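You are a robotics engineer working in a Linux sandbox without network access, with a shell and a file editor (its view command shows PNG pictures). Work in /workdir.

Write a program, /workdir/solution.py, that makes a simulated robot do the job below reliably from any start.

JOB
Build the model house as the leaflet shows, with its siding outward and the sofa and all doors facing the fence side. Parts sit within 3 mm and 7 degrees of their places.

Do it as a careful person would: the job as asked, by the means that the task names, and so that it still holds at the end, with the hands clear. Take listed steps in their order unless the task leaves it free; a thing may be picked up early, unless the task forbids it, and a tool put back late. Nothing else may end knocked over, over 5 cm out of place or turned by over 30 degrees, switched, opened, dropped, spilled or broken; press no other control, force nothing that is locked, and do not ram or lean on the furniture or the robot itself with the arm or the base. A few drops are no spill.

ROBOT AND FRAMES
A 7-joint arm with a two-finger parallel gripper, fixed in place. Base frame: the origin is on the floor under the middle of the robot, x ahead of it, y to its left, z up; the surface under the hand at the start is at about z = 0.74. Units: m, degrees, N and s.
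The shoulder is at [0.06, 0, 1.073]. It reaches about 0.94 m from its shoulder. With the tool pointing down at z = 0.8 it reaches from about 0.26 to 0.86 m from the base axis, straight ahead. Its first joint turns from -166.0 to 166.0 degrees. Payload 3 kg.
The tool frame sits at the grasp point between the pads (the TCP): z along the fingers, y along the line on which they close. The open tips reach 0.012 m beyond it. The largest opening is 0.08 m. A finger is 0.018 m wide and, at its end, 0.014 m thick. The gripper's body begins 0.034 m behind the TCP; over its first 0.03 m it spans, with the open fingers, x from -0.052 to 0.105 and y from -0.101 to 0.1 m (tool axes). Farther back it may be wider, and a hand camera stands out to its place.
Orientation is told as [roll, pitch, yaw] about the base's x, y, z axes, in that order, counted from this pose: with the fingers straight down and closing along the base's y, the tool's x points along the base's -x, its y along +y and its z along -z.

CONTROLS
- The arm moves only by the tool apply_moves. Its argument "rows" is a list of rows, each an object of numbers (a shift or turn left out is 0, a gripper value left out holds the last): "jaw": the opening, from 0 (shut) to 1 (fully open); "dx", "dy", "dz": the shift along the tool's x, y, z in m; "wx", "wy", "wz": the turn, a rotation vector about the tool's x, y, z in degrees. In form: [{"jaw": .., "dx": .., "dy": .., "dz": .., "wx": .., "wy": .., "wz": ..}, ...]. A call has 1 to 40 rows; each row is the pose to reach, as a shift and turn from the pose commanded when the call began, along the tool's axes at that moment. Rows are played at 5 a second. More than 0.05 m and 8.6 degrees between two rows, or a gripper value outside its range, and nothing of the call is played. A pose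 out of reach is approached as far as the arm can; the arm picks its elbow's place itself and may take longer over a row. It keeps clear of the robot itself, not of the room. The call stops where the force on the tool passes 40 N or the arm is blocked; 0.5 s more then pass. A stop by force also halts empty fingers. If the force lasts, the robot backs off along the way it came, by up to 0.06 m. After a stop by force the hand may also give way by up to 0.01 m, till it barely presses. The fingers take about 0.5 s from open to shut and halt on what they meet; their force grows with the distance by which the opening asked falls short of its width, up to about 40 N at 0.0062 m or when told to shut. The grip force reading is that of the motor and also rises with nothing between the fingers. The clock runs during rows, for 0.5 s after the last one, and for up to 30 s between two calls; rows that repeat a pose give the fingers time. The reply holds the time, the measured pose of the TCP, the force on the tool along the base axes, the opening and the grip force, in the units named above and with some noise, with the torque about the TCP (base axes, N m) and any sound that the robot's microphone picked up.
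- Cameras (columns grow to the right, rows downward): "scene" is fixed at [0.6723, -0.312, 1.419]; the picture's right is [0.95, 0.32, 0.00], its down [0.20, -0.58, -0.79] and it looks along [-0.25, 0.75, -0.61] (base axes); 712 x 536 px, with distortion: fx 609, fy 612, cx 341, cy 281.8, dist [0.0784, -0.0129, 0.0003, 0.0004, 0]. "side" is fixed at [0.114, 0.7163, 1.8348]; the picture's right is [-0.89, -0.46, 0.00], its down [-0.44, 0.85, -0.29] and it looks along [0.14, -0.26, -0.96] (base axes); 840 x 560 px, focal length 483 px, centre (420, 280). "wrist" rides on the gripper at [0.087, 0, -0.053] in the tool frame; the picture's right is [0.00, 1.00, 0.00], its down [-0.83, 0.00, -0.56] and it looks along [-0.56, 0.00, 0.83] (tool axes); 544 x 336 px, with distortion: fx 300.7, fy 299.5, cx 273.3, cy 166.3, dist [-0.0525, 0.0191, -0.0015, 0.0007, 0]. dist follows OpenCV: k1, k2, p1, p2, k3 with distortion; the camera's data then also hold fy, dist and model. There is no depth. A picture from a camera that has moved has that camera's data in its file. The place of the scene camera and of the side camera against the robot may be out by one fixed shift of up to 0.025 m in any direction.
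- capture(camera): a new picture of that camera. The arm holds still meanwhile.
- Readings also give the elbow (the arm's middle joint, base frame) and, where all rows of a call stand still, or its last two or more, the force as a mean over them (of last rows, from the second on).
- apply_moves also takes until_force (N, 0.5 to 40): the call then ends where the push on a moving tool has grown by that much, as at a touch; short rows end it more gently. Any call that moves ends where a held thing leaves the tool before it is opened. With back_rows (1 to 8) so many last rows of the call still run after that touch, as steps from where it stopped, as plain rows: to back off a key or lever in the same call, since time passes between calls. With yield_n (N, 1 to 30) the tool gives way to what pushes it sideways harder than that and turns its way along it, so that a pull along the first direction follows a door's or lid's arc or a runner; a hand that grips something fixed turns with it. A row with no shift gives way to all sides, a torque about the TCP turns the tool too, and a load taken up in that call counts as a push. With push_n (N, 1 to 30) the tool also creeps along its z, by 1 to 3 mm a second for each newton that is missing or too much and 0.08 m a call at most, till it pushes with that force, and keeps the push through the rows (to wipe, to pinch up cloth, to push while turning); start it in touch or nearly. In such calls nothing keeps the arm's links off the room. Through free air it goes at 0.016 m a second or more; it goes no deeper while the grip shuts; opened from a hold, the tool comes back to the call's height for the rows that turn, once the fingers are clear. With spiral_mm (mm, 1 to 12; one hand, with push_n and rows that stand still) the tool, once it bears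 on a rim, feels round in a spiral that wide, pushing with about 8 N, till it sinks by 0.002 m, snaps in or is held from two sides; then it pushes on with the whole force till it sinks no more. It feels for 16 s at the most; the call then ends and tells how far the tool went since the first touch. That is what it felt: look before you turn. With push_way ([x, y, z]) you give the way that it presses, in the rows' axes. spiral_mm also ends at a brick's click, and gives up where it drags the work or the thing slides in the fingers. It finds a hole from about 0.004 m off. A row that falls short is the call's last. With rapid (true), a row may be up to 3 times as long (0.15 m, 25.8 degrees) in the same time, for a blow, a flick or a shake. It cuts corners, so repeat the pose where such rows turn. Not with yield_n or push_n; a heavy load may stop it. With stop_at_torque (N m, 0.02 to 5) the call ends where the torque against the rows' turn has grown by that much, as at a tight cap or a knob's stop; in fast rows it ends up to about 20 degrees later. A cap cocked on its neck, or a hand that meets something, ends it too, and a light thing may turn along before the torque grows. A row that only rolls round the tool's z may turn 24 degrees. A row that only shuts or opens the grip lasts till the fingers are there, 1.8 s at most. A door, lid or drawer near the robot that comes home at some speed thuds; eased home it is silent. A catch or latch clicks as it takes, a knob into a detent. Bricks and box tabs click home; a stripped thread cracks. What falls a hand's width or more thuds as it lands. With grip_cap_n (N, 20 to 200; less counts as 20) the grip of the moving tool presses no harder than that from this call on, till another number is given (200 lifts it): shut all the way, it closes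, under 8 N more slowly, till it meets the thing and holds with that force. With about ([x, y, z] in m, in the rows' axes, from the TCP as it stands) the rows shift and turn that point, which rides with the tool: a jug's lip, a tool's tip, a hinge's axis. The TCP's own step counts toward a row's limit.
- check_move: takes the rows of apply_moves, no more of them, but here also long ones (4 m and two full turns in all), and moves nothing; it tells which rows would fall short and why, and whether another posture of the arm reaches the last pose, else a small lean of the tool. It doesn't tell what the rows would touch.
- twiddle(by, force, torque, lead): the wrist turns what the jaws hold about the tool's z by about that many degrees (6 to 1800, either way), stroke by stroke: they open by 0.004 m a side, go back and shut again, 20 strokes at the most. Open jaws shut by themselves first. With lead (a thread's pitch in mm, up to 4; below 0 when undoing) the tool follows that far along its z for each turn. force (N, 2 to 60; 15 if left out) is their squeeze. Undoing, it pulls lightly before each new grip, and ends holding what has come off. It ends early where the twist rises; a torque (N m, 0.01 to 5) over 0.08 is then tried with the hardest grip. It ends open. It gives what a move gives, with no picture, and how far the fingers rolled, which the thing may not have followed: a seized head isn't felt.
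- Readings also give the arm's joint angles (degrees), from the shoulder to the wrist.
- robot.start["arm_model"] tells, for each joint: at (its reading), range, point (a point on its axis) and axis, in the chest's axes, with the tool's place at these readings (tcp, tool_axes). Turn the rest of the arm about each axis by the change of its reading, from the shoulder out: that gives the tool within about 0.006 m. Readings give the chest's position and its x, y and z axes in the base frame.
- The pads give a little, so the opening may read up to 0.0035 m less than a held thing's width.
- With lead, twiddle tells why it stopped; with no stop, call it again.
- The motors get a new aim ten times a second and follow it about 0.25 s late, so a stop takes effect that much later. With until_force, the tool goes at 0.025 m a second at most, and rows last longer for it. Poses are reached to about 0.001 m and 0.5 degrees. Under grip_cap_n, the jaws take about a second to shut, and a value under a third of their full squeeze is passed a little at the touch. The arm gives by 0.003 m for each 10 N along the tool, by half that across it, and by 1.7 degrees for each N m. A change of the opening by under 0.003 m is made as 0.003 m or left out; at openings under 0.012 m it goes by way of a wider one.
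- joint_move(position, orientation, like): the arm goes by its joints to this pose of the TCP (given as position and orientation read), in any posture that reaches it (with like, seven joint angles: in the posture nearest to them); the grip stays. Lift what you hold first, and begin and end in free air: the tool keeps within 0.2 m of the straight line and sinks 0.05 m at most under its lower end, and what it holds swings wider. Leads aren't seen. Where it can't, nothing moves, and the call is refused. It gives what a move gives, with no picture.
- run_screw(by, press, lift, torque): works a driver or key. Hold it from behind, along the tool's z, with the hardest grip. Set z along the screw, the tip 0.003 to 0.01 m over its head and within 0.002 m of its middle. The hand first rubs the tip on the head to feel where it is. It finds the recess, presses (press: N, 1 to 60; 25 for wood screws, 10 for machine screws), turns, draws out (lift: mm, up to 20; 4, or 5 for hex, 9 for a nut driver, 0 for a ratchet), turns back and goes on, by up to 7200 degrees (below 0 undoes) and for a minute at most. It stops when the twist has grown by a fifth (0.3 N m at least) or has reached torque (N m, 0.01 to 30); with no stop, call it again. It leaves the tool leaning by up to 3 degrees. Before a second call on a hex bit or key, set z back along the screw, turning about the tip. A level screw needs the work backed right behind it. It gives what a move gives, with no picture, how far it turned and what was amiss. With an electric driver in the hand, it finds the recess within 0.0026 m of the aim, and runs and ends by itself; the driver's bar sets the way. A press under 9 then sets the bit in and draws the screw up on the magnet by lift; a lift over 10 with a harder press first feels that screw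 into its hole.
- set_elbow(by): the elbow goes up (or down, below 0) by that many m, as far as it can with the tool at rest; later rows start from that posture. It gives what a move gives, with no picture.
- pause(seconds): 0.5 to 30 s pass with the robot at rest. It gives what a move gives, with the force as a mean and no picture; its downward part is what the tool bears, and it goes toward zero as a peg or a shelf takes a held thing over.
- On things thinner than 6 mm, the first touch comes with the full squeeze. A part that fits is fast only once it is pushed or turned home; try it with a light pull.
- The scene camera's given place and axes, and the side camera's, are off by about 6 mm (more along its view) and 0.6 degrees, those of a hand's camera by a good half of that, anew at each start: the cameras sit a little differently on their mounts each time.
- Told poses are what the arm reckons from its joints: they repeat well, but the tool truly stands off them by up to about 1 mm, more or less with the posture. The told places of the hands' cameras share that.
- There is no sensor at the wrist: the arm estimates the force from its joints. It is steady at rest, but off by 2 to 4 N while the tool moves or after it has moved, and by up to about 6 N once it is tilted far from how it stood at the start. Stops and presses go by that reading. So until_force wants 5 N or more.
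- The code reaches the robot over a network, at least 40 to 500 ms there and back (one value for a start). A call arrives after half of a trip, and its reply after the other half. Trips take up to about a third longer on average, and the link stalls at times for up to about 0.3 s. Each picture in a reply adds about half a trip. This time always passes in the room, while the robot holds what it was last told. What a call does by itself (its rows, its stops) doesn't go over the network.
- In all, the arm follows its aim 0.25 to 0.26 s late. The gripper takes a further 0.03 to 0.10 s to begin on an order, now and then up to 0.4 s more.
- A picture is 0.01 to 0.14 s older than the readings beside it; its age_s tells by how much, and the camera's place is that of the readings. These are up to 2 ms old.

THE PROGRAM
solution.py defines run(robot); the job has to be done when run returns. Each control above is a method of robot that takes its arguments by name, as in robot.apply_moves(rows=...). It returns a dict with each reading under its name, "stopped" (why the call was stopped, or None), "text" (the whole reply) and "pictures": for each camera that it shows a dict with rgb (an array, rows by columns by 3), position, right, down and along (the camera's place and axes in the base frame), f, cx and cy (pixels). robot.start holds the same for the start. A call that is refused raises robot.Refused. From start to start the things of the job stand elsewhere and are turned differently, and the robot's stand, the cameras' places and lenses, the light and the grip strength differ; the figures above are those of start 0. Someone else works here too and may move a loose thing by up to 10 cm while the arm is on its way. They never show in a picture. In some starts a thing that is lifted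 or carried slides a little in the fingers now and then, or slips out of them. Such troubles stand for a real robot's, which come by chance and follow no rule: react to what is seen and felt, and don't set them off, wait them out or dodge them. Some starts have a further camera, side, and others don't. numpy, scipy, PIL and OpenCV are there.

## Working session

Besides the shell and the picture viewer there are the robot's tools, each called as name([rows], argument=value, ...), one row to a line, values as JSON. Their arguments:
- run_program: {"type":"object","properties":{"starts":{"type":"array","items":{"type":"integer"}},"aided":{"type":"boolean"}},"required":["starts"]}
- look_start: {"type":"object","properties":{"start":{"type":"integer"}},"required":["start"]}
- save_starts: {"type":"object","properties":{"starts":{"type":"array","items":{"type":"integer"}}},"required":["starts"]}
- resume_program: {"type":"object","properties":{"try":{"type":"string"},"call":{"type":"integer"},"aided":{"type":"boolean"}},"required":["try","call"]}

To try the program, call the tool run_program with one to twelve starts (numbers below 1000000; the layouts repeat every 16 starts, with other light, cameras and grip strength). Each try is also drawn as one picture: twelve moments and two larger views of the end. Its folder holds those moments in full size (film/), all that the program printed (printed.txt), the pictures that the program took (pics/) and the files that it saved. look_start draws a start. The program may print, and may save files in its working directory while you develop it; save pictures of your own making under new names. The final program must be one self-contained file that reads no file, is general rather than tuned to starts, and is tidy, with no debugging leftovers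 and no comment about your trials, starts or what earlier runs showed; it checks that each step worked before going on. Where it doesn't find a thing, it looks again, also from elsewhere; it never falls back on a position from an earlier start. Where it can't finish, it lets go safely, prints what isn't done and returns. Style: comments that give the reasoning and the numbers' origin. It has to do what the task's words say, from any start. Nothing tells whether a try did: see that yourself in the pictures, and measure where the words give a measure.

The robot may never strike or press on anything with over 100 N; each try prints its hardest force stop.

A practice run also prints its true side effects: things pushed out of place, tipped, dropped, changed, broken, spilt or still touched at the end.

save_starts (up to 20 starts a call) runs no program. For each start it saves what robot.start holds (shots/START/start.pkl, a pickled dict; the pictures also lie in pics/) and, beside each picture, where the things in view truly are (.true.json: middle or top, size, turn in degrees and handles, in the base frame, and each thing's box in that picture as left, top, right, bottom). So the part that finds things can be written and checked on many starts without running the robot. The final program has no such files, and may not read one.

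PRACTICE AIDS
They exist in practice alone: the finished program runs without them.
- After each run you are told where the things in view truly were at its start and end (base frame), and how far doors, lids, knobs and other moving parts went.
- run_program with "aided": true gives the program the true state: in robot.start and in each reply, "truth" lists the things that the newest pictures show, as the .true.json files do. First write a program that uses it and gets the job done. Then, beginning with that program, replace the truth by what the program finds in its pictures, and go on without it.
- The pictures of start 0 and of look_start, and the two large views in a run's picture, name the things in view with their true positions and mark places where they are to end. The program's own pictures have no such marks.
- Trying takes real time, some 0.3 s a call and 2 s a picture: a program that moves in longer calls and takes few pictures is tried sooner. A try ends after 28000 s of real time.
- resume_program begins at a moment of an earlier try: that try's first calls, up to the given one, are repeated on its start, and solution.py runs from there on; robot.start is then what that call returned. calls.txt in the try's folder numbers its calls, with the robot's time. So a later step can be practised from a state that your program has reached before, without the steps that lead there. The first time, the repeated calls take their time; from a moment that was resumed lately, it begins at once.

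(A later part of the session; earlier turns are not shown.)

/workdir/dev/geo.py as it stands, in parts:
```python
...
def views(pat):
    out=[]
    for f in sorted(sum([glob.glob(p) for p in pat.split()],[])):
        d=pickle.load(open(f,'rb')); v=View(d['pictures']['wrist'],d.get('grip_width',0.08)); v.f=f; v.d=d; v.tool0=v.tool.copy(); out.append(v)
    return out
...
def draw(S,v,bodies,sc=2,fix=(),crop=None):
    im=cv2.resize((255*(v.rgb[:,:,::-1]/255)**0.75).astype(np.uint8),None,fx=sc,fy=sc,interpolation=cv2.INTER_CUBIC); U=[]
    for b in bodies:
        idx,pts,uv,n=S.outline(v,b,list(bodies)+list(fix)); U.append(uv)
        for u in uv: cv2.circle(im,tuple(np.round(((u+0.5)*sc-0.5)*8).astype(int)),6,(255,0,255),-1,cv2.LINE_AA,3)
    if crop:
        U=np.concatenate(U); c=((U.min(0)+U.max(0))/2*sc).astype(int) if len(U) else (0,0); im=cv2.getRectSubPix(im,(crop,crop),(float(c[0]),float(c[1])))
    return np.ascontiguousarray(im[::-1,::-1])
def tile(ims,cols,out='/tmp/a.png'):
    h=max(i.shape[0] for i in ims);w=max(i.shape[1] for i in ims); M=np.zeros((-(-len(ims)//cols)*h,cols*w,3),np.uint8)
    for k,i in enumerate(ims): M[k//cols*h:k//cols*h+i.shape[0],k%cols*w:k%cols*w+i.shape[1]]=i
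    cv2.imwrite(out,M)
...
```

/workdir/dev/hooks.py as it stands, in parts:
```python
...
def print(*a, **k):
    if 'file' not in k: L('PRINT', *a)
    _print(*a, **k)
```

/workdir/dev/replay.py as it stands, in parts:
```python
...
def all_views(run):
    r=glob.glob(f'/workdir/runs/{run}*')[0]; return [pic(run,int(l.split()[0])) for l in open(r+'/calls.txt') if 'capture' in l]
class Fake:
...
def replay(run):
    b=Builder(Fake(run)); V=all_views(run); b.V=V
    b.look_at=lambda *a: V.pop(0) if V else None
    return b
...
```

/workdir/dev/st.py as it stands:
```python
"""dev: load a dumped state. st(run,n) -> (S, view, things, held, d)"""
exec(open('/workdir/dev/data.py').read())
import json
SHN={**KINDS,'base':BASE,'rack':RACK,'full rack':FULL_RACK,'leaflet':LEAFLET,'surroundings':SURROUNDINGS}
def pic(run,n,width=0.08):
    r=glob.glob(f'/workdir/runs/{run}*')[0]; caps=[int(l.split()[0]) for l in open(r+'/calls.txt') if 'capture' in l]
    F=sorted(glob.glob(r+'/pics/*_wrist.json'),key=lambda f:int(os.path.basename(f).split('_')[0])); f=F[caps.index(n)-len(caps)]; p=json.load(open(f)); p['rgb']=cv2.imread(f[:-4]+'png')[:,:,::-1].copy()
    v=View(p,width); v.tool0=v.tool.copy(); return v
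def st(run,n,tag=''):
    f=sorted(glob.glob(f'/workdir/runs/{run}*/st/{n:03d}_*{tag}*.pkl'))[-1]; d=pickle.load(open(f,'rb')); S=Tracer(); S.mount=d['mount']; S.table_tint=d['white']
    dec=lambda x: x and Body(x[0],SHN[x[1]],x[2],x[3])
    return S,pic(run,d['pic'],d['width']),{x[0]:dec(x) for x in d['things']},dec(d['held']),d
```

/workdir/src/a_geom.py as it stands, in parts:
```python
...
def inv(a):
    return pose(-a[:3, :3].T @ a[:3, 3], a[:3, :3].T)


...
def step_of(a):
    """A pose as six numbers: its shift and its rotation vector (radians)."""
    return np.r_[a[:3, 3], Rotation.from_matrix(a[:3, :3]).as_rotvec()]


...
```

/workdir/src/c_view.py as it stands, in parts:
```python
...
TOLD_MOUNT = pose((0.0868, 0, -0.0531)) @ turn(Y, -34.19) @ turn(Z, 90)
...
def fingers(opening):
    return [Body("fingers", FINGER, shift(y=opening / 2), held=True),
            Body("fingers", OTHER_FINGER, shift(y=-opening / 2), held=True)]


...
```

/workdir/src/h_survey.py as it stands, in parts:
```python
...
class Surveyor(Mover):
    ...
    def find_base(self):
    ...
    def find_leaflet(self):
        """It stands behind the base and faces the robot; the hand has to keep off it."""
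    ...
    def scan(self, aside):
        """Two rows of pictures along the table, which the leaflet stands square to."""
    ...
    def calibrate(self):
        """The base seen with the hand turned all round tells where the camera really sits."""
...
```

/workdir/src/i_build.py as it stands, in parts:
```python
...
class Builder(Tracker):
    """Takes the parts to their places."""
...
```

run_program(starts=[28,29,31,34,41], aided=true)

```text
start 28: the program ran to its end; ended at 1017 s after 431 calls; force stops 0; side effects: none; picture: runs/022_start28/film.png
truly, at the start (base frame, m): garden base middle [0.272, 0.536, 0.75], turned -47.0 degrees; end wall middle [-0.035, 0.734, 0.789], turned -64.0 degrees; end wall middle [0.006, 0.754, 0.789], turned -64.0 degrees; window wall middle [0.046, 0.774, 0.785], turned -64.0 degrees; door wall middle [-0.075, 0.714, 0.785], turned -64.0 degrees; fence panel middle [0.087, 0.845, 0.768], turned -64.0 degrees; fence panel middle [0.127, 0.764, 0.768], turned -64.0 degrees; model sofa middle [-0.094, 0.603, 0.753], turned 61.0 degrees; model water heater middle [0.377, 0.081, 0.763], turned 117.0 degrees; attic floor middle [0.534, 0.359, 0.753], turned -44.0 degrees; house roof middle [0.392, 0.225, 0.768], turned -150.0 degrees; chimney middle [0.269, 0.316, 0.761], turned -137.0 degrees; model garage middle [0.621, 0.107, 0.762], turned 58.0 degrees; garage roof middle [0.464, 0.098, 0.748], turned -106.0 degrees; model pool middle [0.11, 0.458, 0.75], turned -147.0 degrees; model doghouse middle [0.618, 0.415, 0.755], turned 129.0 degrees
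truly, at the end (base frame, m): garden base middle [0.272, 0.536, 0.75], turned -47.0 degrees; end wall middle [0.204, 0.661, 0.791], turned -137.0 degrees; end wall middle [0.29, 0.568, 0.791], turned 43.0 degrees; window wall middle [0.28, 0.645, 0.787], turned 133.0 degrees; door wall middle [0.214, 0.584, 0.787], turned -47.0 degrees; fence panel middle [0.124, 0.566, 0.77], turned 133.0 degrees; fence panel middle [0.188, 0.496, 0.77], turned -48.0 degrees; model sofa middle [0.24, 0.633, 0.768], turned -47.0 degrees; model water heater middle [0.28, 0.599, 0.776], turned 178.0 degrees; attic floor middle [0.247, 0.615, 0.835], turned -47.0 degrees; house roof middle [0.247, 0.615, 0.858], turned -47.0 degrees; chimney middle [0.283, 0.577, 0.877], turned -137.0 degrees; model garage middle [0.333, 0.537, 0.777], turned -48.0 degrees; garage roof middle [0.333, 0.537, 0.8], turned -47.0 degrees; model pool middle [0.395, 0.48, 0.765], turned -107.0 degrees; model doghouse middle [0.323, 0.414, 0.77], turned -47.0 degrees
window wall: it doesn't seem to sit right

start 29: the program ran to its end; ended at 786 s after 312 calls; force stops 0; side effects: none; picture: runs/022_start29/film.png
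truly, at the start (base frame, m): garden base middle [0.305, 0.425, 0.75], turned -45.0 degrees; end wall middle [0.101, 0.659, 0.789], turned -19.0 degrees; end wall middle [0.116, 0.702, 0.789], turned -19.0 degrees; window wall middle [0.131, 0.744, 0.785], turned -19.0 degrees; door wall middle [0.086, 0.617, 0.785], turned -19.0 degrees; fence panel middle [0.111, 0.823, 0.768], turned -19.0 degrees; fence panel middle [0.196, 0.793, 0.768], turned -19.0 degrees; model sofa middle [0.118, 0.315, 0.753], turned -15.0 degrees; model water heater middle [0.145, 0.376, 0.763], turned 62.0 degrees; attic floor middle [0.6, 0.28, 0.753], turned -37.0 degrees; house roof middle [0.456, 0.2, 0.768], turned -50.0 degrees; chimney middle [0.208, 0.275, 0.761], turned 46.0 degrees; model garage middle [0.291, 0.181, 0.762], turned 33.0 degrees; garage roof middle [0.602, 0.011, 0.748], turned -37.0 degrees; model pool middle [0.042, 0.496, 0.75], turned 165.0 degrees; model doghouse middle [0.49, 0.481, 0.755], turned 31.0 degrees
truly, at the end (base frame, m): garden base middle [0.304, 0.423, 0.75], turned -44.0 degrees; end wall middle [0.23, 0.544, 0.791], turned -134.0 degrees; end wall middle [0.32, 0.457, 0.791], turned 46.0 degrees; window wall middle [0.307, 0.533, 0.787], turned 136.0 degrees; door wall middle [0.244, 0.468, 0.787], turned -44.0 degrees; fence panel middle [0.111, 0.823, 0.768], turned -19.0 degrees; fence panel middle [0.196, 0.793, 0.768], turned -19.0 degrees; model sofa middle [0.268, 0.518, 0.768], turned -44.0 degrees; attic floor middle [0.275, 0.501, 0.835], turned 136.0 degrees; house roof middle [0.275, 0.501, 0.858], turned -44.0 degrees; chimney middle [0.313, 0.464, 0.877], turned 45.0 degrees; model garage middle [0.365, 0.427, 0.777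], turned -44.0 degrees; garage roof middle [0.365, 0.427, 0.8], turned 136.0 degrees; model pool middle [0.43, 0.373, 0.765], turned -167.0 degrees; model doghouse middle [0.361, 0.304, 0.77], turned -44.0 degrees; leaflet middle [0.566, 0.612, 0.873], turned -47.0 degrees
right fence: there is no way to take it to its place
right fence: there is no way to take it to its place
right fence: there is no way to take it to its place
right fence: there is no way to take it to its place
right fence: there is no way to take it to its place
right fence: there is no way to take it to its place
right fence: there is no way to take it to its place
right fence: there is no way to take it to its place
Stopped: the right fence couldn't be built in. Not done: right fence, left fence

start 31: the program ran to its end; ended at 1065 s after 441 calls; force stops 0; side effects: none; picture: runs/022_start31/film.png
truly, at the start (base frame, m): garden base middle [0.345, 0.455, 0.75], turned -49.0 degrees; end wall middle [0.08, 0.618, 0.789], turned -33.0 degrees; end wall middle [0.105, 0.655, 0.789], turned -33.0 degrees; window wall middle [0.129, 0.693, 0.785], turned -33.0 degrees; door wall middle [0.055, 0.58, 0.785], turned -33.0 degrees; fence panel middle [0.129, 0.774, 0.768], turned -33.0 degrees; fence panel middle [0.204, 0.725, 0.768], turned -33.0 degrees; model sofa middle [0.065, 0.465, 0.753], turned -66.0 degrees; model water heater middle [0.177, 0.365, 0.763], turned -69.0 degrees; attic floor middle [0.561, 0.279, 0.753], turned -48.0 degrees; house roof middle [0.466, 0.19, 0.768], turned -47.0 degrees; chimney middle [0.234, 0.254, 0.761], turned 36.0 degrees; model garage middle [0.749, 0.337, 0.762], turned -125.0 degrees; garage roof middle [0.541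, 0.053, 0.748], turned 37.0 degrees; model pool middle [0.411, 0.081, 0.75], turned 129.0 degrees; model doghouse middle [0.566, 0.113, 0.755], turned -129.0 degrees
truly, at the end (base frame, m): garden base middle [0.345, 0.455, 0.75], turned -49.0 degrees; end wall middle [0.281, 0.582, 0.791], turned -139.0 degrees; end wall middle [0.364, 0.487, 0.791], turned 41.0 degrees; window wall middle [0.356, 0.564, 0.787], turned 131.0 degrees; door wall middle [0.288, 0.505, 0.787], turned -49.0 degrees; fence panel middle [0.26, 0.418, 0.77], turned -49.0 degrees; fence panel middle [0.198, 0.49, 0.77], turned -49.0 degrees; model sofa middle [0.316, 0.553, 0.768], turned -49.0 degrees; model water heater middle [0.354, 0.518, 0.776], turned -66.0 degrees; attic floor middle [0.322, 0.535, 0.835], turned -49.0 degrees; house roof middle [0.323, 0.534, 0.858], turned -49.0 degrees; chimney middle [0.357, 0.494, 0.877], turned 41.0 degrees; model garage middle [0.406, 0.454, 0.777], turned -49.0 degrees; garage roof middle [0.405, 0.453, 0.8], turned 131.0 degrees; model pool middle [0.465, 0.394, 0.765], turned -138.0 degrees; model doghouse middle [0.392, 0.332, 0.77], turned -49.0 degrees
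window wall: it doesn't seem to sit right
attic floor: it isn't where it was

start 34: the program ran to its end; ended at 815 s after 373 calls; force stops 0; side effects: none; picture: runs/022_start34/film.png
truly, at the start (base frame, m): garden base middle [0.275, 0.456, 0.75], turned -55.0 degrees; end wall middle [-0.009, 0.635, 0.789], turned -39.0 degrees; end wall middle [0.019, 0.67, 0.789], turned -39.0 degrees; window wall middle [0.047, 0.705, 0.785], turned -39.0 degrees; door wall middle [-0.037, 0.599, 0.785], turned -39.0 degrees; fence panel middle [0.054, 0.786, 0.768], turned -39.0 degrees; fence panel middle [0.124, 0.73, 0.768], turned -39.0 degrees; model sofa middle [0.009, 0.468, 0.753], turned 41.0 degrees; model water heater middle [0.62, 0.226, 0.763], turned -45.0 degrees; attic floor middle [0.515, 0.281, 0.753], turned -51.0 degrees; house roof middle [0.381, 0.149, 0.768], turned 133.0 degrees; chimney middle [0.532, 0.403, 0.761], turned 4.0 degrees; model garage middle [0.648, 0.152, 0.762], turned 141.0 degrees; garage roof middle [0.775, 0.294, 0.748], turned 20.0 degrees; model pool middle [0.158, 0.315, 0.75], turned 21.0 degrees; model doghouse middle [0.537, 0.112, 0.755], turned -139.0 degrees
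truly, at the end (base frame, m): garden base middle [0.275, 0.454, 0.75], turned -55.0 degrees; end wall middle [0.225, 0.587, 0.791], turned -145.0 degrees; end wall middle [0.297, 0.484, 0.791], turned 35.0 degrees; window wall middle [0.298, 0.561, 0.787], turned 125.0 degrees; door wall middle [0.224, 0.51, 0.787], turned -55.0 degrees; fence panel middle [0.134, 0.504, 0.77], turned -55.0 degrees; fence panel middle [0.187, 0.427, 0.77], turned -55.0 degrees; model sofa middle [0.257, 0.555, 0.768], turned -55.0 degrees; model water heater middle [0.292, 0.516, 0.776], turned 1.0 degrees; attic floor middle [0.261, 0.535, 0.835], turned -56.0 degrees; house roof middle [0.261, 0.534, 0.858], turned -56.0 degrees; chimney middle [0.29, 0.491, 0.877], turned 34.0 degrees; model garage middle [0.335, 0.446, 0.777], turned -55.0 degrees; garage roof middle [0.335, 0.446, 0.8], turned 125.0 degrees; model pool middle [0.389, 0.382, 0.765], turned 60.0 degrees; model doghouse middle [0.309, 0.326, 0.77], turned -55.0 degrees

start 41: the program ran to its end; ended at 52 s after 28 calls; force stops 0; side effects: none; picture: runs/022_start41/film.png
truly, at the start (base frame, m): garden base middle [0.5, 0.178, 0.75], turned 94.0 degrees; end wall middle [0.481, 0.501, 0.789], turned -82.0 degrees; end wall middle [0.526, 0.508, 0.789], turned -82.0 degrees; window wall middle [0.57, 0.515, 0.785], turned -82.0 degrees; door wall middle [0.437, 0.495, 0.785], turned -82.0 degrees; fence panel middle [0.631, 0.569, 0.768], turned -82.0 degrees; fence panel middle [0.644, 0.48, 0.768], turned -82.0 degrees; model sofa middle [0.274, 0.476, 0.753], turned 40.0 degrees; model water heater middle [0.297, 0.004, 0.763], turned 137.0 degrees; attic floor middle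 [0.558, -0.084, 0.753], turned -91.0 degrees; house roof middle [0.412, -0.089, 0.768], turned -85.0 degrees; chimney middle [0.308, -0.1, 0.761], turned 132.0 degrees; model garage middle [0.539, -0.308, 0.762], turned 116.0 degrees; garage roof middle [0.387, -0.264, 0.748], turned -63.0 degrees; model pool middle [0.309, 0.15, 0.75], turned -14.0 degrees; model doghouse middle [0.602, -0.188, 0.755], turned -113.0 degrees
truly, at the end (base frame, m): garden base middle [0.5, 0.178, 0.75], turned 94.0 degrees; end wall middle [0.481, 0.501, 0.789], turned -82.0 degrees; end wall middle [0.526, 0.508, 0.789], turned -82.0 degrees; window wall middle [0.57, 0.515, 0.785], turned -82.0 degrees; door wall middle [0.437, 0.495, 0.785], turned -82.0 degrees; fence panel middle [0.631, 0.569, 0.768], turned -82.0 degrees; fence panel middle [0.644, 0.48, 0.768], turned -82.0 degrees; model sofa middle [0.274, 0.476, 0.753], turned 40.0 degrees; model water heater middle [0.297, 0.004, 0.763], turned 137.0 degrees; attic floor middle [0.558, -0.084, 0.753], turned -91.0 degrees; house roof middle [0.412, -0.089, 0.768], turned -85.0 degrees; chimney middle [0.308, -0.1, 0.761], turned 132.0 degrees; model garage middle [0.539, -0.308, 0.762], turned 116.0 degrees; garage roof middle [0.387, -0.264, 0.748], turned -63.0 degrees; model pool middle [0.309, 0.15, 0.75], turned -14.0 degrees; model doghouse middle [0.602, -0.188, 0.755], turned -113.0 degrees
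Stopped: the camera couldn't be calibrated. Not done: sofa, heater, left wall, right wall, door wall, window wall, garage, attic floor, garage roof, house roof, pool, doghouse, chimney, right fence, left fence
```

```bash
cd /workdir && cat runs/022_start41/log.txt | cut -c1-200; cat dev/replay.py dev/why.py; cat dev/x_log.py
```

```text
[4 5s cpu5] cand base ['e0.75 p0.93']
[27 48s cpu9] PRINT Stopped: the camera couldn't be calibrated. Not done: sofa, heater, left wall, right wall, door wall, window wall, garage, attic floor, garage roof, house roof, pool, doghouse, chi
[28 52s cpu9] DONE 0 MB 207
[28 52s cpu9] END
"""dev: offline survey from a run's recorded pictures"""
exec(open('/workdir/dev/st.py').read())
for _m in sorted(glob.glob('/workdir/src/[g-z]_*.py')): exec(compile(open(_m).read(),_m,'exec'),globals())
def all_views(run):
    r=glob.glob(f'/workdir/runs/{run}*')[0]; return [pic(run,int(l.split()[0])) for l in open(r+'/calls.txt') if 'capture' in l]
class Fake:
    class Refused(Exception): pass
    def __init__(s,run):
        k=int(run.split('start')[1])%16; s.start=pickle.load(open(f'/workdir/shots/{k}/start.pkl','rb')); s.start.setdefault('stopped',None)
def offline(run,n=None,tag=''):
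    """a Builder in the dumped state n of a run"""
    b=Builder(Fake(run))
    if n is not None:
        f=sorted(glob.glob(f'/workdir/runs/{run}*/st/{n:03d}_*{tag}*.pkl'))[0]; d=pickle.load(open(f,'rb')); dec=lambda x: x and Body(x[0],SHN[x[1]],x[2],x[3])
        b.things={x[0]:dec(x) for x in d['things']}; b.carriers=d['carriers']; b.held=dec(d['held']); b.sight.mount=d['mount']; b.sight.table_tint=d['white']
        b.table=d['table']; b.used=b.built={'base':'base','rack':'rack',**d['built']}; b.arm.aim=d['aim']; b.arm.at=d['at']; b.arm.width=d['width']; b.arm.skew=d['skew']; b.unknown=TALLEST['loose part']; b.views=[]; b.d=d
        b.top=Body('table',TABLE_TOP,d['top'] if 'top' in d else b.things['leaflet'].at@shift(0,-0.09)); b.put(Body('surroundings',SURROUNDINGS,b.top.at))
    return b
def replay(run):
    b=Builder(Fake(run)); V=all_views(run); b.V=V
    b.look_at=lambda *a: V.pop(0) if V else None
    return b
def mosaic(b,views,frame,xr=(-0.8,0.8),yr=(-0.75,0.4),res=0.003):
    xs,ys=np.meshgrid(np.arange(*xr,res),np.arange(yr[1],yr[0],-res)); P=apply(frame,np.c_[xs.ravel(),ys.ravel(),0*xs.ravel()]); P[:,2]=b.table
    out=np.zeros((len(P),3)); best=np.full(len(P),9.)
    for v in views:
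        q=apply(inv(v.tool@b.sight.mount),P); uv,ok=v.pixels(q); ok&=uv[:,1]<FINGER_ROW; dist=np.linalg.norm(q,axis=1); ok&=dist<best
        out[ok]=sample(v.rgb,uv[ok]); best[ok]=dist[ok]
    im=np.ascontiguousarray((255*(out.reshape(xs.shape+(3,))[:,:,::-1]/255)**0.75).astype(np.uint8))
    px=lambda p:(np.c_[(apply(inv(frame),p)[:,0]-xr[0])/res,(yr[1]-apply(inv(frame),p)[:,1])/res]).astype(np.int32)
    return im,px
def fake_slots(b):
    b.slots=[(Place('rack',(*s,0,y),8),l*MM) for s,l in zip(RACK_FENCE_SLOTS+RACK_WALL_SLOTS,(76,76,119,96,96,119)) for y in (0,180)]
def find_state(run,tag): return int(os.path.basename(sorted(glob.glob(f'/workdir/runs/{run}/st/*{tag}*.pkl'))[0])[:3])
def leg_text(b,r):
    if not r: return 'NO WAY'
    c,leg,place=r; g=leg.grasp; T=[a@h.like@g.tool for a,h in ((leg.start.at,leg.take),(b.goal(place),Stand(leg.start.moved(b.goal(place)),b.room(leg.start.name)).hold(leg.index,False)))]
    return 'total %.1f leg %.1f w%.0f a%d at %s lean %.0f/%.0f -> %s %s up %s'%(c,leg.cost,g.width/MM,g.area,np.round(g.tool[:3,3]/MM),*[np.degrees(np.arccos(-t[2,2]*0.99999))*(1 if t[2,0]>0 else -1) for t in T],place.carrier,np.round(place.at[:2,3]/MM),np.round(place.rest[2,:3],1))
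"""why(b, name): which tests kill the grasps on a part"""
exec(open('/workdir/dev/replay.py').read())
import collections
def why(b,name):
    part=b.things[name]; room=b.room(name); S=Stand(part,room); C=collections.Counter(); best={}
    ks,idx=np.nonzero(np.isfinite(S.bounds)); print('grasps',S.bounds.size,'pass cheap',len(ks))
    sel=np.random.default_rng(0).permutation(len(ks))[:1500]
    for k,i in zip(ks[sel],idx[sel]):
        g=S.grasps[i]; tool=part.at@part.shape.likes[k]@g.tool; pts=finger_points(float(np.clip(g.width+4*MM,12.5*MM,FULL_OPENING)))
        fg=room.gap(apply(tool,pts),0.02); hg=room.hand_gap(tool,*reach_for(tool)[1:],0.02)
        who=min(b.others(name),key=lambda o:Room([o],0).hand_gap(tool,*reach_for(tool)[1:],0.05)).name if hg<4*MM else ''
        whof=min(b.others(name),key=lambda o:Room([o],0).gap(apply(tool,pts),0.05)).name if fg<1*MM else ''
        key=('fingers:'+whof if whof else 'hand:'+who if who else 'ok' if S.judge(k,i,True) else 'own'); C[key]+=1
        best[key]=max(best.get(key,-9),round((fg if whof else hg)/MM,1))
    print(dict(C),best)
def plan_view(b,out='/tmp/a.png',res=0.002):
    im=np.full((400,650,3),255,np.uint8); T=inv(b.top.at); px=lambda P:np.c_[325+apply(T,P)[:,0]/res,190-apply(T,P)[:,1]/res].astype(np.int32)
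    for o in [b.top,*b.things.values()]:
        for c in o.shape.corners: cv2.polylines(im,[cv2.convexHull(px(apply(o.at,c)))],True,(0,0,0),1)
    cv2.circle(im,tuple(px([SHOULDER])[0]),8,(0,0,255),-1); return im
# ---- development logging
import pickle, time, traceback, os
_LOG = []
_S = {'n': 0, 't': 0, 'truth': None}
def L(*a):
    with open('log.txt', 'a') as f: print('[%d %.0fs cpu%.0f]' % (_S['n'], _S['t'], time.process_time()), *a, file=f)
def fmt(a):
    s = step_of(a); return ' '.join('%.1f' % v for v in np.r_[s[:3] * 1000, np.degrees(s[3:])])
class _R:
    def __init__(s, r): s.r = r; s.start = r.start; s.Refused = r.Refused
    def __getattr__(s, k):
        f = getattr(s.r, k)
        def g(**kw):
            _S['n'] += 1
            try: rep = f(**kw)
            except s.r.Refused as e: L('REFUSED', k, e); raise
            if rep.get('t'): _S['t'] = rep['t']
            if k == 'capture':
                _S['truth'] = rep.get('truth'); _S['pic'] = _S['n']
            else:
                extra = {a: b for a, b in kw.items() if a != 'rows'}
                txt = rep['text']; snd = [l for l in txt.split('\n') if 'sound' in l.lower() or 'heard' in l.lower()]
                if k != 'apply_moves' or (rep['stopped'] and 'as much as was asked' not in rep['stopped']) or snd or 'short' in txt:
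                    L('  call', k, extra if k != 'joint_move' else '', 'stopped:', rep['stopped'], snd, 'F', rep.get('ft_force'), 'w', rep.get('grip_width'), 'j', rep.get('joint angles'), txt[:200] if 'short' in txt else '')
                with open('calls.log', 'a') as fh: print(_S['n'], k, extra, len(kw.get('rows', [])), rep['position'], rep['orientation'], rep['ft_force'], rep['grip_width'], rep['gripper_force'], rep['joint angles'], rep['stopped'], file=fh)
            return rep
        return g
def _wrap(cls, name, before=None, after=None):
    f = getattr(cls, name)
    def g(self, *a, **k):
        c = before(self, *a, **k) if before else None
        r = f(self, *a, **k)
        if after: after(self, r, c, *a, **k)
        return r
    setattr(cls, name, g)
def _F(f): return 'e%.2f p%.2f' % (f.edges, f.paint)
_SHAPES = {**KINDS, 'base': BASE, 'rack': RACK, 'full rack': FULL_RACK, 'leaflet': LEAFLET, 'surroundings': SURROUNDINGS}
def _sn(sh): return [k for k, v in _SHAPES.items() if v is sh][0]
def _dump(b, tag, **more):
    enc = lambda x: x and (x.name, _sn(x.shape), x.at, x.held)
    os.makedirs('st', exist_ok=True)
    pickle.dump(dict(things=[enc(x) for x in b.things.values()], carriers=dict(b.carriers), held=enc(b.held), mount=b.sight.mount, white=b.sight.table_tint,
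        table=b.table, built=dict(b.used), done=[x.name for x in b.done], lost=[enc(x) for x in b.lost.values()], slots=[l for _, l in getattr(b, 'slots', [])], **more, width=b.arm.width, skew=b.arm.skew, aim=b.arm.aim, at=b.arm.at, truth=_S['truth'], pic=_S.get('pic'),
        top=b.top.at if b.top else None), open('st/%03d_%s.pkl' % (_S['n'], tag), 'wb'))
def _vs_truth(body, b):
    body = body.moved(inv(b.arm.skew) @ body.at)
    best = None
    for t in _S['truth'] or []:
        if not isinstance(t, dict) or 'centre' not in t: continue
        c = apply(body.at, body.shape.hull); c = (c.min(0) + c.max(0)) / 2 if 0 else apply(body.at, body.shape.middle); d = c - t['centre']
        if _sn(body.shape).split()[-1] in t['name'] and (best is None or np.linalg.norm(d) < np.linalg.norm(best[0])): best = d, wrap(yaw_of(body.at) - t['yaw'], min(body.shape.period, 180) or 1e-9), t.get('tilt')
    return 'vs truth %s yaw %.1f tilt %s' % (np.round(best[0] * 1000, 1), best[1], best[2]) if best else ''
#HOOKS
_run = run
def run(robot):
    try: _run(_R(robot))
    except Exception: L(traceback.format_exc()); print(traceback.format_exc()[-600:])
    L('END')
```

```bash
cd /workdir && grep -n -i -B6 -A14 "seem to sit" runs/022_start28/log.txt | grep -v set_elbow | cut -c1-190; grep -n -i -B6 -A10 "seem to sit" runs/022_start31/log.txt | grep -v set_elbow | cut -c1-190
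```

```text
93-[159 347s cpu64]   see_held e0.78 p0.68 0.4 -0.0 -0.0 -0.1 0.1 0.1  vs truth [-0.4  0.2  0.5] yaw 0.0 tilt 4
94-[159 347s cpu64]   see_stand base e0.86 p0.59 0.1 -0.1 -0.5 -0.0 -0.0 -0.1
95-[161 356s cpu64]   push5 ok at-end [-0.4  0.5 -0.4] F [ 0.9 -0.3  1.1]
96-[162 360s cpu64]   push5 STOP at-end [-0.1  0.4  3. ] F [ 0.3 -0.1  1.2]
97-[167 367s cpu64]   see_stand base e0.78 p0.52 0.1 0.1 0.5 -0.1 -0.0 0.1
98-[167 367s cpu66]   NOT PLACED wall 4 e0.59 p0.68 -0.6 0.5 8.0 0.3 -0.8 0.0 vs truth [-0.4 -0.9  7.5] yaw -0.2 tilt 0
99:[167 367s cpu66] PRINT window wall: it doesn't seem to sit right
100-[175 382s cpu66]   see_stand base e0.83 p0.72 -0.2 0.1 -0.3 0.1 0.0 -0.0
101-[175 382s cpu66]   see_stand rack e0.68 p0.76 0.2 0.2 -1.1 0.2 0.0 0.2
102-[175 382s cpu82]   trace wall 4 ['1.83 e0.69 p0.84', '1.83 e0.69 p0.84', '1.00 e0.45 p0.58', '0.49 e0.56 p0.27'] [0.28  0.645 0.786] up [-0.  0.  1.] vs truth [-1.   0.8 -0.5] yaw 0.0 ti
103-[184 418s cpu98]   trace wall 4 ['2.51 e0.69 p0.83', '2.51 e0.69 p0.83', '1.37 e0.43 p0.54', '0.21 e0.51 p0.20'] [0.28  0.645 0.787] up [ 0.01 -0.    1.  ] vs truth [-0.9  0.5 -0.4] yaw 
104-[193 453s cpu99]   see_stand base e0.85 p0.85 -0.0 0.1 0.2 0.1 -0.0 0.0
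105-[193 453s cpu100]   PLACED sofa e0.76 p0.41 -0.5 -0.6 0.3 0.2 0.6 0.3 vs truth [-0.8  0.1 -0.1] yaw 0.2 tilt 0
106-[193 453s cpu101]   PLACED heater e0.76 p0.39 0.1 -0.2 1.3 0.6 -0.0 -0.3 vs truth [-0.5 -0.3  1.5] yaw -0.0 tilt 0
107-[193 453s cpu104]   PLACED wall 2 e0.77 p0.37 0.1 -0.1 0.4 -0.5 -0.8 0.5 vs truth [-0.2 -0.1 -0.4] yaw 0.4 tilt 0
108-[193 453s cpu106]   PLACED wall 3 e0.75 p0.77 -0.4 0.1 0.2 0.4 0.4 0.1 vs truth [ 0.1  0.1 -0.3] yaw -0.1 tilt 0
109-[193 453s cpu109]   PLACED wall 1 e0.85 p0.72 0.5 0.1 1.0 -0.4 -0.7 -0.4 vs truth [ 0.6 -0.   0.5] yaw -0.5 tilt 0
110-[193 453s cpu112]   PLACED wall 4 e0.69 p0.78 0.7 0.5 -0.2 0.8 0.0 -0.0 vs truth [-1.3  0.6 -0.5] yaw -0.2 tilt 0
111-[193 453s cpu114] TAKE garage c1.6 w66 a256 at [ 0.  0. 39.] lean -0 j7 -47 up [0. 0. 1.]
113-[199 482s cpu114]   see_part e0.66 p0.82 -0.2 0.2 -0.2 0.1 -0.1 0.3 vs truth [ 0.1  0.9 -0.3] yaw 0.4 tilt 0
82-[143 326s cpu62]   see_held e0.82 p0.78 0.4 -0.1 0.0 -0.1 -0.1 -0.1  vs truth [-0.3  0.3 -0.5] yaw 0.4 tilt 4
83-[143 326s cpu62]   see_stand base e0.86 p0.76 -0.0 0.0 0.1 0.1 -0.0 -0.0
84-[145 335s cpu62]   push5 ok at-end [-0.1  0.3  0.1] F [-0.1 -1.1  0. ]
85-[146 339s cpu62]   push5 STOP at-end [-0.3  0.5  2.6] F [ 0.3 -1.2  0.8]
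86-[151 346s cpu62]   see_stand base e0.79 p0.66 -0.1 0.2 -0.2 -0.2 0.0 0.1
87-[151 346s cpu64]   NOT PLACED wall 4 e0.61 p0.70 0.5 0.2 6.6 -0.2 0.9 -0.4 vs truth [-0.8  0.7  5.4] yaw -0.3 tilt 0
88:[151 346s cpu64] PRINT window wall: it doesn't seem to sit right
89-[159 362s cpu65]   see_stand base e0.84 p0.69 0.1 0.2 0.2 0.2 -0.0 -0.1
90-[159 362s cpu65]   see_stand rack e0.52 p0.80 2.0 -1.8 -0.2 -0.0 0.2 -0.6
91-[159 362s cpu78]   trace wall 4 ['1.90 e0.74 p0.82', '1.89 e0.74 p0.82', '1.22 e0.56 p0.63', '0.65 e0.61 p0.28'] [0.356 0.563 0.787] up [-0.   -0.01  1.  ] vs truth [ 0.6 -0.   0.1] yaw -
92-[168 396s cpu90]   trace wall 4 ['2.24 e0.71 p0.85', '2.23 e0.70 p0.85', '0.75 e0.34 p0.47', '0.15 e0.53 p0.24'] [0.355 0.563 0.787] up [ 0.01 -0.    1.  ] vs truth [ 0.2 -0.3 -0.4] yaw -
93-[177 427s cpu91]   see_stand base e0.85 p0.83 0.1 -0.0 -0.2 -0.0 -0.0 -0.0
94-[177 427s cpu92]   PLACED sofa e0.76 p0.41 -0.3 -0.2 0.3 0.2 0.7 -0.0 vs truth [-0.5  0.2 -0.4] yaw 0.0 tilt 0
95-[177 427s cpu94]   PLACED heater e0.79 p0.37 -0.6 -0.8 0.5 0.3 -0.2 0.0 vs truth [-0.6 -0.1  0.4] yaw -0.0 tilt 0
96-[177 427s cpu96]   PLACED wall 2 e0.79 p0.35 0.3 -0.5 0.2 -0.5 -0.7 0.5 vs truth [ 0.1  0.2 -0.8] yaw 0.5 tilt 0
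97-[177 427s cpu98]   PLACED wall 3 e0.70 p0.77 0.2 -0.1 0.2 -0.0 0.4 -0.2 vs truth [ 0.2  0.1 -0.6] yaw -0.2 tilt 0
98-[177 427s cpu100]   PLACED wall 1 e0.86 p0.69 -0.1 -0.1 0.6 -0.1 -0.3 -0.1 vs truth [ 0.4  0.1 -0.1] yaw -0.1 tilt 0
```

```bash
cd /workdir && cat dev/st.py; cat > /tmp/c41.py <<'E'
exec(open('/workdir/dev/replay.py').read())
run='022_start41'
b=Builder(Fake('022_start9')); V=all_views(run); print(len(V))
import shutil
b.look_at=lambda *a: V.pop(0) if V else None
b.views=[]
st=b.arm.robot.start
b.find_base(); print(len(b.views), b.things['base'].at[:3,3])
b.find_leaflet(); print(len(b.views))
b.unknown=0.09; b.scan(0); print(len(b.views))
oq=b.sight.quality
def q(v,body,o):
    r=oq(v,body,o); print(body.name,np.round(r,2), np.round(step_of(inv(TOLD_MOUNT)@b.sight.mount)*[1e3,1e3,1e3,57,57,57],2)); return r
b.sight.quality=q
try: b.calibrate()
except Trouble as e: print(e)
ims=[draw(b.sight,v,[b.things['base'],*fingers(0.08)]) for v in b.views[-3:]+b.views[:1]]
cv2.imwrite('/tmp/a.png',tile(ims,2))
E
python /tmp/c41.py
```

```text
"""dev: load a dumped state. st(run,n) -> (S, view, things, held, d)"""
exec(open('/workdir/dev/data.py').read())
import json
SHN={**KINDS,'base':BASE,'rack':RACK,'full rack':FULL_RACK,'leaflet':LEAFLET,'surroundings':SURROUNDINGS}
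def pic(run,n,width=0.08):
    r=glob.glob(f'/workdir/runs/{run}*')[0]; caps=[int(l.split()[0]) for l in open(r+'/calls.txt') if 'capture' in l]
    F=sorted(glob.glob(r+'/pics/*_wrist.json'),key=lambda f:int(os.path.basename(f).split('_')[0])); f=F[caps.index(n)-len(caps)]; p=json.load(open(f)); p['rgb']=cv2.imread(f[:-4]+'png')[:,:,::-1].copy()
    v=View(p,width); v.tool0=v.tool.copy(); return v
def st(run,n,tag=''):
    f=sorted(glob.glob(f'/workdir/runs/{run}*/st/{n:03d}_*{tag}*.pkl'))[-1]; d=pickle.load(open(f,'rb')); S=Tracer(); S.mount=d['mount']; S.table_tint=d['white']
    dec=lambda x: x and Body(x[0],SHN[x[1]],x[2],x[3])
    return S,pic(run,d['pic'],d['width']),{x[0]:dec(x) for x in d['things']},dec(d['held']),d
13
2 [0.502 0.176 0.751]
2
10
base [   0.93    0.93 3824.19] [ 1.6  -0.21 -9.93 -0.12  0.    0.13]
fingers [  0.26   0.5  -10.44] [ 1.6  -0.21 -9.93 -0.12  0.    0.13]
fingers [ 0.49  0.5  64.1 ] [ 1.6  -0.21 -9.93 -0.12  0.    0.13]
base [   0.93    0.93 3824.54] [ 1.6  -0.21 -9.93 -0.12  0.    0.13]
fingers [  0.26   0.5  -10.72] [ 1.6  -0.21 -9.93 -0.12  0.    0.13]
fingers [ 0.49  0.5  64.98] [ 1.6  -0.21 -9.93 -0.12  0.    0.13]
base [   0.93    0.93 3824.62] [ 1.6  -0.21 -9.93 -0.12  0.    0.13]
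fingers [  0.26   0.5  -10.72] [ 1.6  -0.21 -9.93 -0.12  0.    0.13]
fingers [ 0.49  0.5  63.82] [ 1.6  -0.21 -9.93 -0.12  0.    0.13]
the camera couldn't be calibratedTraceback (most recent call last):
  File "/tmp/c41.py", line 18, in <module>
    cv2.imwrite('/tmp/a.png',tile(ims,2))
    ~~~~~~~~~~~^^^^^^^^^^^^^^^^^^^^^^^^^^
cv2.error: OpenCV(4.12.0) /io/opencv/modules/imgcodecs/src/loadsave.cpp:1146: error: (-215:Assertion failed) !_img.empty() in function 'imwrite'
```

```bash
cd /workdir && cat dev/data.py; grep -n "def draw" -A14 dev/geo.py; grep -n "def tile" -A10 dev/geo.py; grep -h calibrated runs/0{17,18,19,20,22}_*/log.txt | cut -c1-120
```

```text
"""dev: survey data with true poses"""
exec(open('/workdir/dev/geo.py').read())
for _m in ('d_find','d_trace','e_arm','f_plan'): exec(compile(open(f'/workdir/src/{_m}.py').read(),_m,'exec'),globals())
sys.path.insert(0,'/workdir'); import lay,time
np.set_printoptions(suppress=True,linewidth=170,precision=3)
TK={'garden base':'base','fence panel':'fence','model sofa':'sofa','model water heater':'heater','model garage':'garage','model pool':'pool','model doghouse':'doghouse'}
SH={**KINDS,'base':BASE,'rack':RACK}
def true_bodies(s):
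    cwd=os.getcwd(); os.chdir('/workdir'); T=lay.truth(s%16); os.chdir(cwd); out=[]
    for k,t in enumerate(T):
        n=TK.get(t['name'],t['name']); sh=SH[n]; z=t['foot_top_z'][0]-sh.low[2]
        out.append(Body(n+str(k),sh,flat(*t['centre'][:2],z,t['yaw']))); out[-1].kind=n
    e=[b for b in out if b.kind=='end wall']; r=Body('rack',SH['rack'],flat(*(e[0].at[:3,3]+e[1].at[:3,3])/2,yaw_of(e[0].at))); r.kind='rack'
    return out+[r]
def survey(s,run='008'):
    V=[]
    for p,w,at,j in pickle.load(open(f'/workdir/runs/{run}_start{s}/views.pkl','rb')):
        v=View(p,w); v.tool0=v.tool.copy(); V.append(v)
    return V
def calibrated(s):
    m,white,L=pickle.load(open('/workdir/dev/cal008.pkl','rb'))[s]; S=Finder(); S.mount=m; B=[]
    for n,k,at in L: k=TK.get(k,k); B.append(Body(n,SH[k],at)); B[-1].kind=k
    return survey(s),S,B,white
LEAF={0:(-52,161,5),1:(2,169,2),2:(-7,207,6),3:(58,206,-2),4:(34,161,1),5:(22,167,1),6:(-38,148,2),7:(48,186,7),8:(39,147,1),9:(45,151,-3),10:(-42,212,-12),11:(33,168,-10)}
50:def draw(S,v,bodies,sc=2,fix=(),crop=None):
51-    im=cv2.resize((255*(v.rgb[:,:,::-1]/255)**0.75).astype(np.uint8),None,fx=sc,fy=sc,interpolation=cv2.INTER_CUBIC); U=[]
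52-    for b in bodies:
53-        idx,pts,uv,n=S.outline(v,b,list(bodies)+list(fix)); U.append(uv)
54-        for u in uv: cv2.circle(im,tuple(np.round(((u+0.5)*sc-0.5)*8).astype(int)),6,(255,0,255),-1,cv2.LINE_AA,3)
55-    if crop:
56-        U=np.concatenate(U); c=((U.min(0)+U.max(0))/2*sc).astype(int) if len(U) else (0,0); im=cv2.getRectSubPix(im,(crop,crop),(float(c[0]),float(c[1])))
57-    return np.ascontiguousarray(im[::-1,::-1])
58-def tile(ims,cols,out='/tmp/a.png'):
59-    h=max(i.shape[0] for i in ims);w=max(i.shape[1] for i in ims); M=np.zeros((-(-len(ims)//cols)*h,cols*w,3),np.uint8)
60-    for k,i in enumerate(ims): M[k//cols*h:k//cols*h+i.shape[0],k%cols*w:k%cols*w+i.shape[1]]=i
61-    cv2.imwrite(out,M)
62-def rectify(S,v,at,xr,yr,res=0.2,plane='xy',c=0):
63-    xs,ys=np.meshgrid(np.arange(xr[0],xr[1],res),np.arange(yr[1],yr[0],-res)); o=np.full(xs.size,float(c))
64-    P={'xy':np.c_[xs.ravel(),ys.ravel(),o],'xz':np.c_[xs.ravel(),o,ys.ravel()],'yz':np.c_[o,xs.ravel(),ys.ravel()]}[plane]*MM
58:def tile(ims,cols,out='/tmp/a.png'):
59-    h=max(i.shape[0] for i in ims);w=max(i.shape[1] for i in ims); M=np.zeros((-(-len(ims)//cols)*h,cols*w,3),np.uint8)
60-    for k,i in enumerate(ims): M[k//cols*h:k//cols*h+i.shape[0],k%cols*w:k%cols*w+i.shape[1]]=i
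61-    cv2.imwrite(out,M)
62-def rectify(S,v,at,xr,yr,res=0.2,plane='xy',c=0):
63-    xs,ys=np.meshgrid(np.arange(xr[0],xr[1],res),np.arange(yr[1],yr[0],-res)); o=np.full(xs.size,float(c))
64-    P={'xy':np.c_[xs.ravel(),ys.ravel(),o],'xz':np.c_[xs.ravel(),o,ys.ravel()],'yz':np.c_[o,xs.ravel(),ys.ravel()]}[plane]*MM
65-    uv,_=v.pixels(apply(inv(S.mount)@inv(v.tool)@at,P))
66-    return cv2.remap(v.rgb,uv.reshape(xs.shape+(2,)).astype(np.float32),None,cv2.INTER_CUBIC)
67-def steps(S,v,at,a,b,thr=3):
68-    """colour steps on the segment a-b (mm, body frame), averaged over given parallel offsets"""
[27 45s cpu8] calibrated -1.5 2.2 3.2 0.2 0.5 -0.0 table 0.7395 vs truth [ 0.7 -0.1 -0.4] yaw -0.4 tilt 0
[26 48s cpu8] calibrated -3.1 0.0 -2.7 0.4 0.1 0.1 table 0.7395 vs truth [-0.3  0.5 -0.4] yaw 0.4 tilt 0
[27 53s cpu8] calibrated 2.3 2.9 -0.1 -0.0 0.4 0.3 table 0.7391 vs truth [ 0.8 -0.3 -0.8] yaw 0.3 tilt 0
[26 45s cpu9] calibrated 0.2 -0.9 -4.1 0.1 0.1 -0.2 table 0.7393 vs truth [-0.7  0.1 -0.6] yaw 0.3 tilt 0
[27 48s cpu8] calibrated -1.4 3.5 -1.1 0.2 -0.2 -0.2 table 0.7396 vs truth [ 0.2  0.4 -0.5] yaw 0.1 tilt 0
[27 49s cpu9] calibrated 4.6 2.1 6.6 0.1 -0.1 0.0 table 0.7394 vs truth [ 1.3 -0.9 -0.7] yaw -0.4 tilt 0
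[26 48s cpu9] calibrated 0.9 1.3 0.7 -0.1 0.3 0.1 table 0.7395 vs truth [-0.6  0.9 -0.3] yaw 0.5 tilt 0
[27 46s cpu8] calibrated 1.1 1.1 5.8 -0.1 -0.1 0.3 table 0.7394 vs truth [ 0.1 -0.  -0.6] yaw -0.1 tilt 0
[27 44s cpu6] calibrated -1.5 2.2 3.2 0.2 0.5 -0.1 table 0.7396 vs truth [ 0.7 -0.2 -0.4] yaw -0.3 tilt 0
[26 43s cpu6] calibrated 0.2 -0.9 -4.0 0.1 0.1 -0.2 table 0.7392 vs truth [-0.6 -0.  -0.7] yaw 0.3 tilt 0
[28 47s cpu6] calibrated -1.4 3.6 -1.0 0.2 -0.2 -0.2 table 0.7394 vs truth [ 0.2  0.1 -0.7] yaw 0.1 tilt 0
[27 48s cpu7] calibrated 4.6 2.1 6.6 0.1 -0.2 0.0 table 0.7393 vs truth [ 1.  -0.9 -0.8] yaw -0.4 tilt 0
[27 49s cpu8] calibrated -2.8 3.6 1.2 -0.2 0.1 -0.1 table 0.7393 vs truth [-0.5 -0.7 -0.7] yaw -0.5 tilt 0
[27 56s cpu8] calibrated -3.6 -3.5 -1.5 0.0 -0.2 -0.4 table 0.7394 vs truth [-0.8 -0.6 -0.6] yaw -0.4 tilt 0
[27 45s cpu6] calibrated 0.3 3.3 -6.3 -0.2 -0.1 -0.3 table 0.7394 vs truth [-0.7  0.1 -0.6] yaw -0.1 tilt 0
[26 45s cpu6] calibrated 1.6 0.7 -4.6 -0.1 0.0 -0.0 table 0.7397 vs truth [-0.6  0.9 -0.2] yaw 0.5 tilt 0
[27 43s cpu6] calibrated -0.5 -5.6 -8.1 -0.1 -0.1 0.4 table 0.7397 vs truth [-0.2  0.4 -0.4] yaw 0.5 tilt 0
[27 44s cpu6] calibrated 1.4 -0.6 1.9 0.1 0.1 -0.0 table 0.7393 vs truth [-0.4  0.  -0.6] yaw 0.1 tilt 0
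[28 46s cpu7] calibrated 2.7 0.9 -1.5 -0.3 0.0 -0.1 table 0.7395 vs truth [-0.1  0.1 -0.6] yaw 0.4 tilt 0
[28 46s cpu7] calibrated 0.6 0.7 0.1 -0.4 -0.1 0.3 table 0.7400 vs truth [ 0.2 -0.  -0.1] yaw 0.5 tilt 0
[26 44s cpu6] calibrated -2.1 -2.4 -5.7 0.1 -0.1 -0.2 table 0.7396 vs truth [ 0.   0.2 -0.6] yaw -0.2 tilt 0
[28 54s cpu7] calibrated 4.4 -2.6 0.4 -0.4 0.2 0.1 table 0.7395 vs truth [ 0.1 -0.  -0.6] yaw 0.4 tilt 0
[27 43s cpu6] calibrated -2.5 4.2 0.7 0.1 0.2 -0.1 table 0.7392 vs truth [-0.6  0.5 -0.5] yaw -0.3 tilt 0
[28 45s cpu6] calibrated 0.7 2.7 9.5 -0.2 -0.2 -0.4 table 0.7393 vs truth [-1.   0.5 -0.7] yaw -0.1 tilt 0
[26 45s cpu6] calibrated -0.2 -0.9 1.3 -0.4 0.6 0.3 table 0.7393 vs truth [-0.3 -0.5 -0.6] yaw 0.3 tilt 0
[27 44s cpu6] calibrated -1.2 3.2 -5.5 0.1 0.5 -0.1 table 0.7397 vs truth [ 0.2  0.4 -0.4] yaw -0.4 tilt 0
[27 47s cpu8] calibrated 1.7 -4.1 2.3 -0.1 0.5 0.1 table 0.7399 vs truth [-0.3 -0.3  0.1] yaw -0.2 tilt 0
[28 56s cpu7] calibrated 0.5 -1.5 -5.1 -0.3 -0.1 -0.3 table 0.7388 vs truth [-1.6  1.5 -1.3] yaw 0.6 tilt 0
[26 48s cpu8] calibrated 3.8 -2.6 -1.8 -0.1 0.1 0.3 table 0.7395 vs truth [ 0.1 -0.1 -0.4] yaw 0.0 tilt 0
[27 46s cpu7] calibrated -3.3 3.7 -2.5 0.1 0.2 -0.1 table 0.7394 vs truth [-0.1 -0.4 -0.7] yaw 0.4 tilt 0
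[27 48s cpu9] PRINT Stopped: the camera couldn't be calibrated. Not done: sofa, heater, left wall, right wall, door wall
```

```bash
cd /workdir && sed -i 's/^ims=.*/ims=[draw(b.sight,v,fingers(0.08),sc=2)[:220] for v in b.views[-3:]+b.views[:1]]+[(255*(cv2.resize(b.views[0].rgb,None,fx=2,fy=2,interpolation=cv2.INTER_CUBIC)[::-1,::-1,::-1].clip(0,255)\/255)**0.75).astype(np.uint8)[:220]]/; s/^cv2.imwrite.*/tile(ims,1)/' /tmp/c41.py && python /tmp/c41.py | tail -1
```

```text
the camera couldn't be calibrated
```

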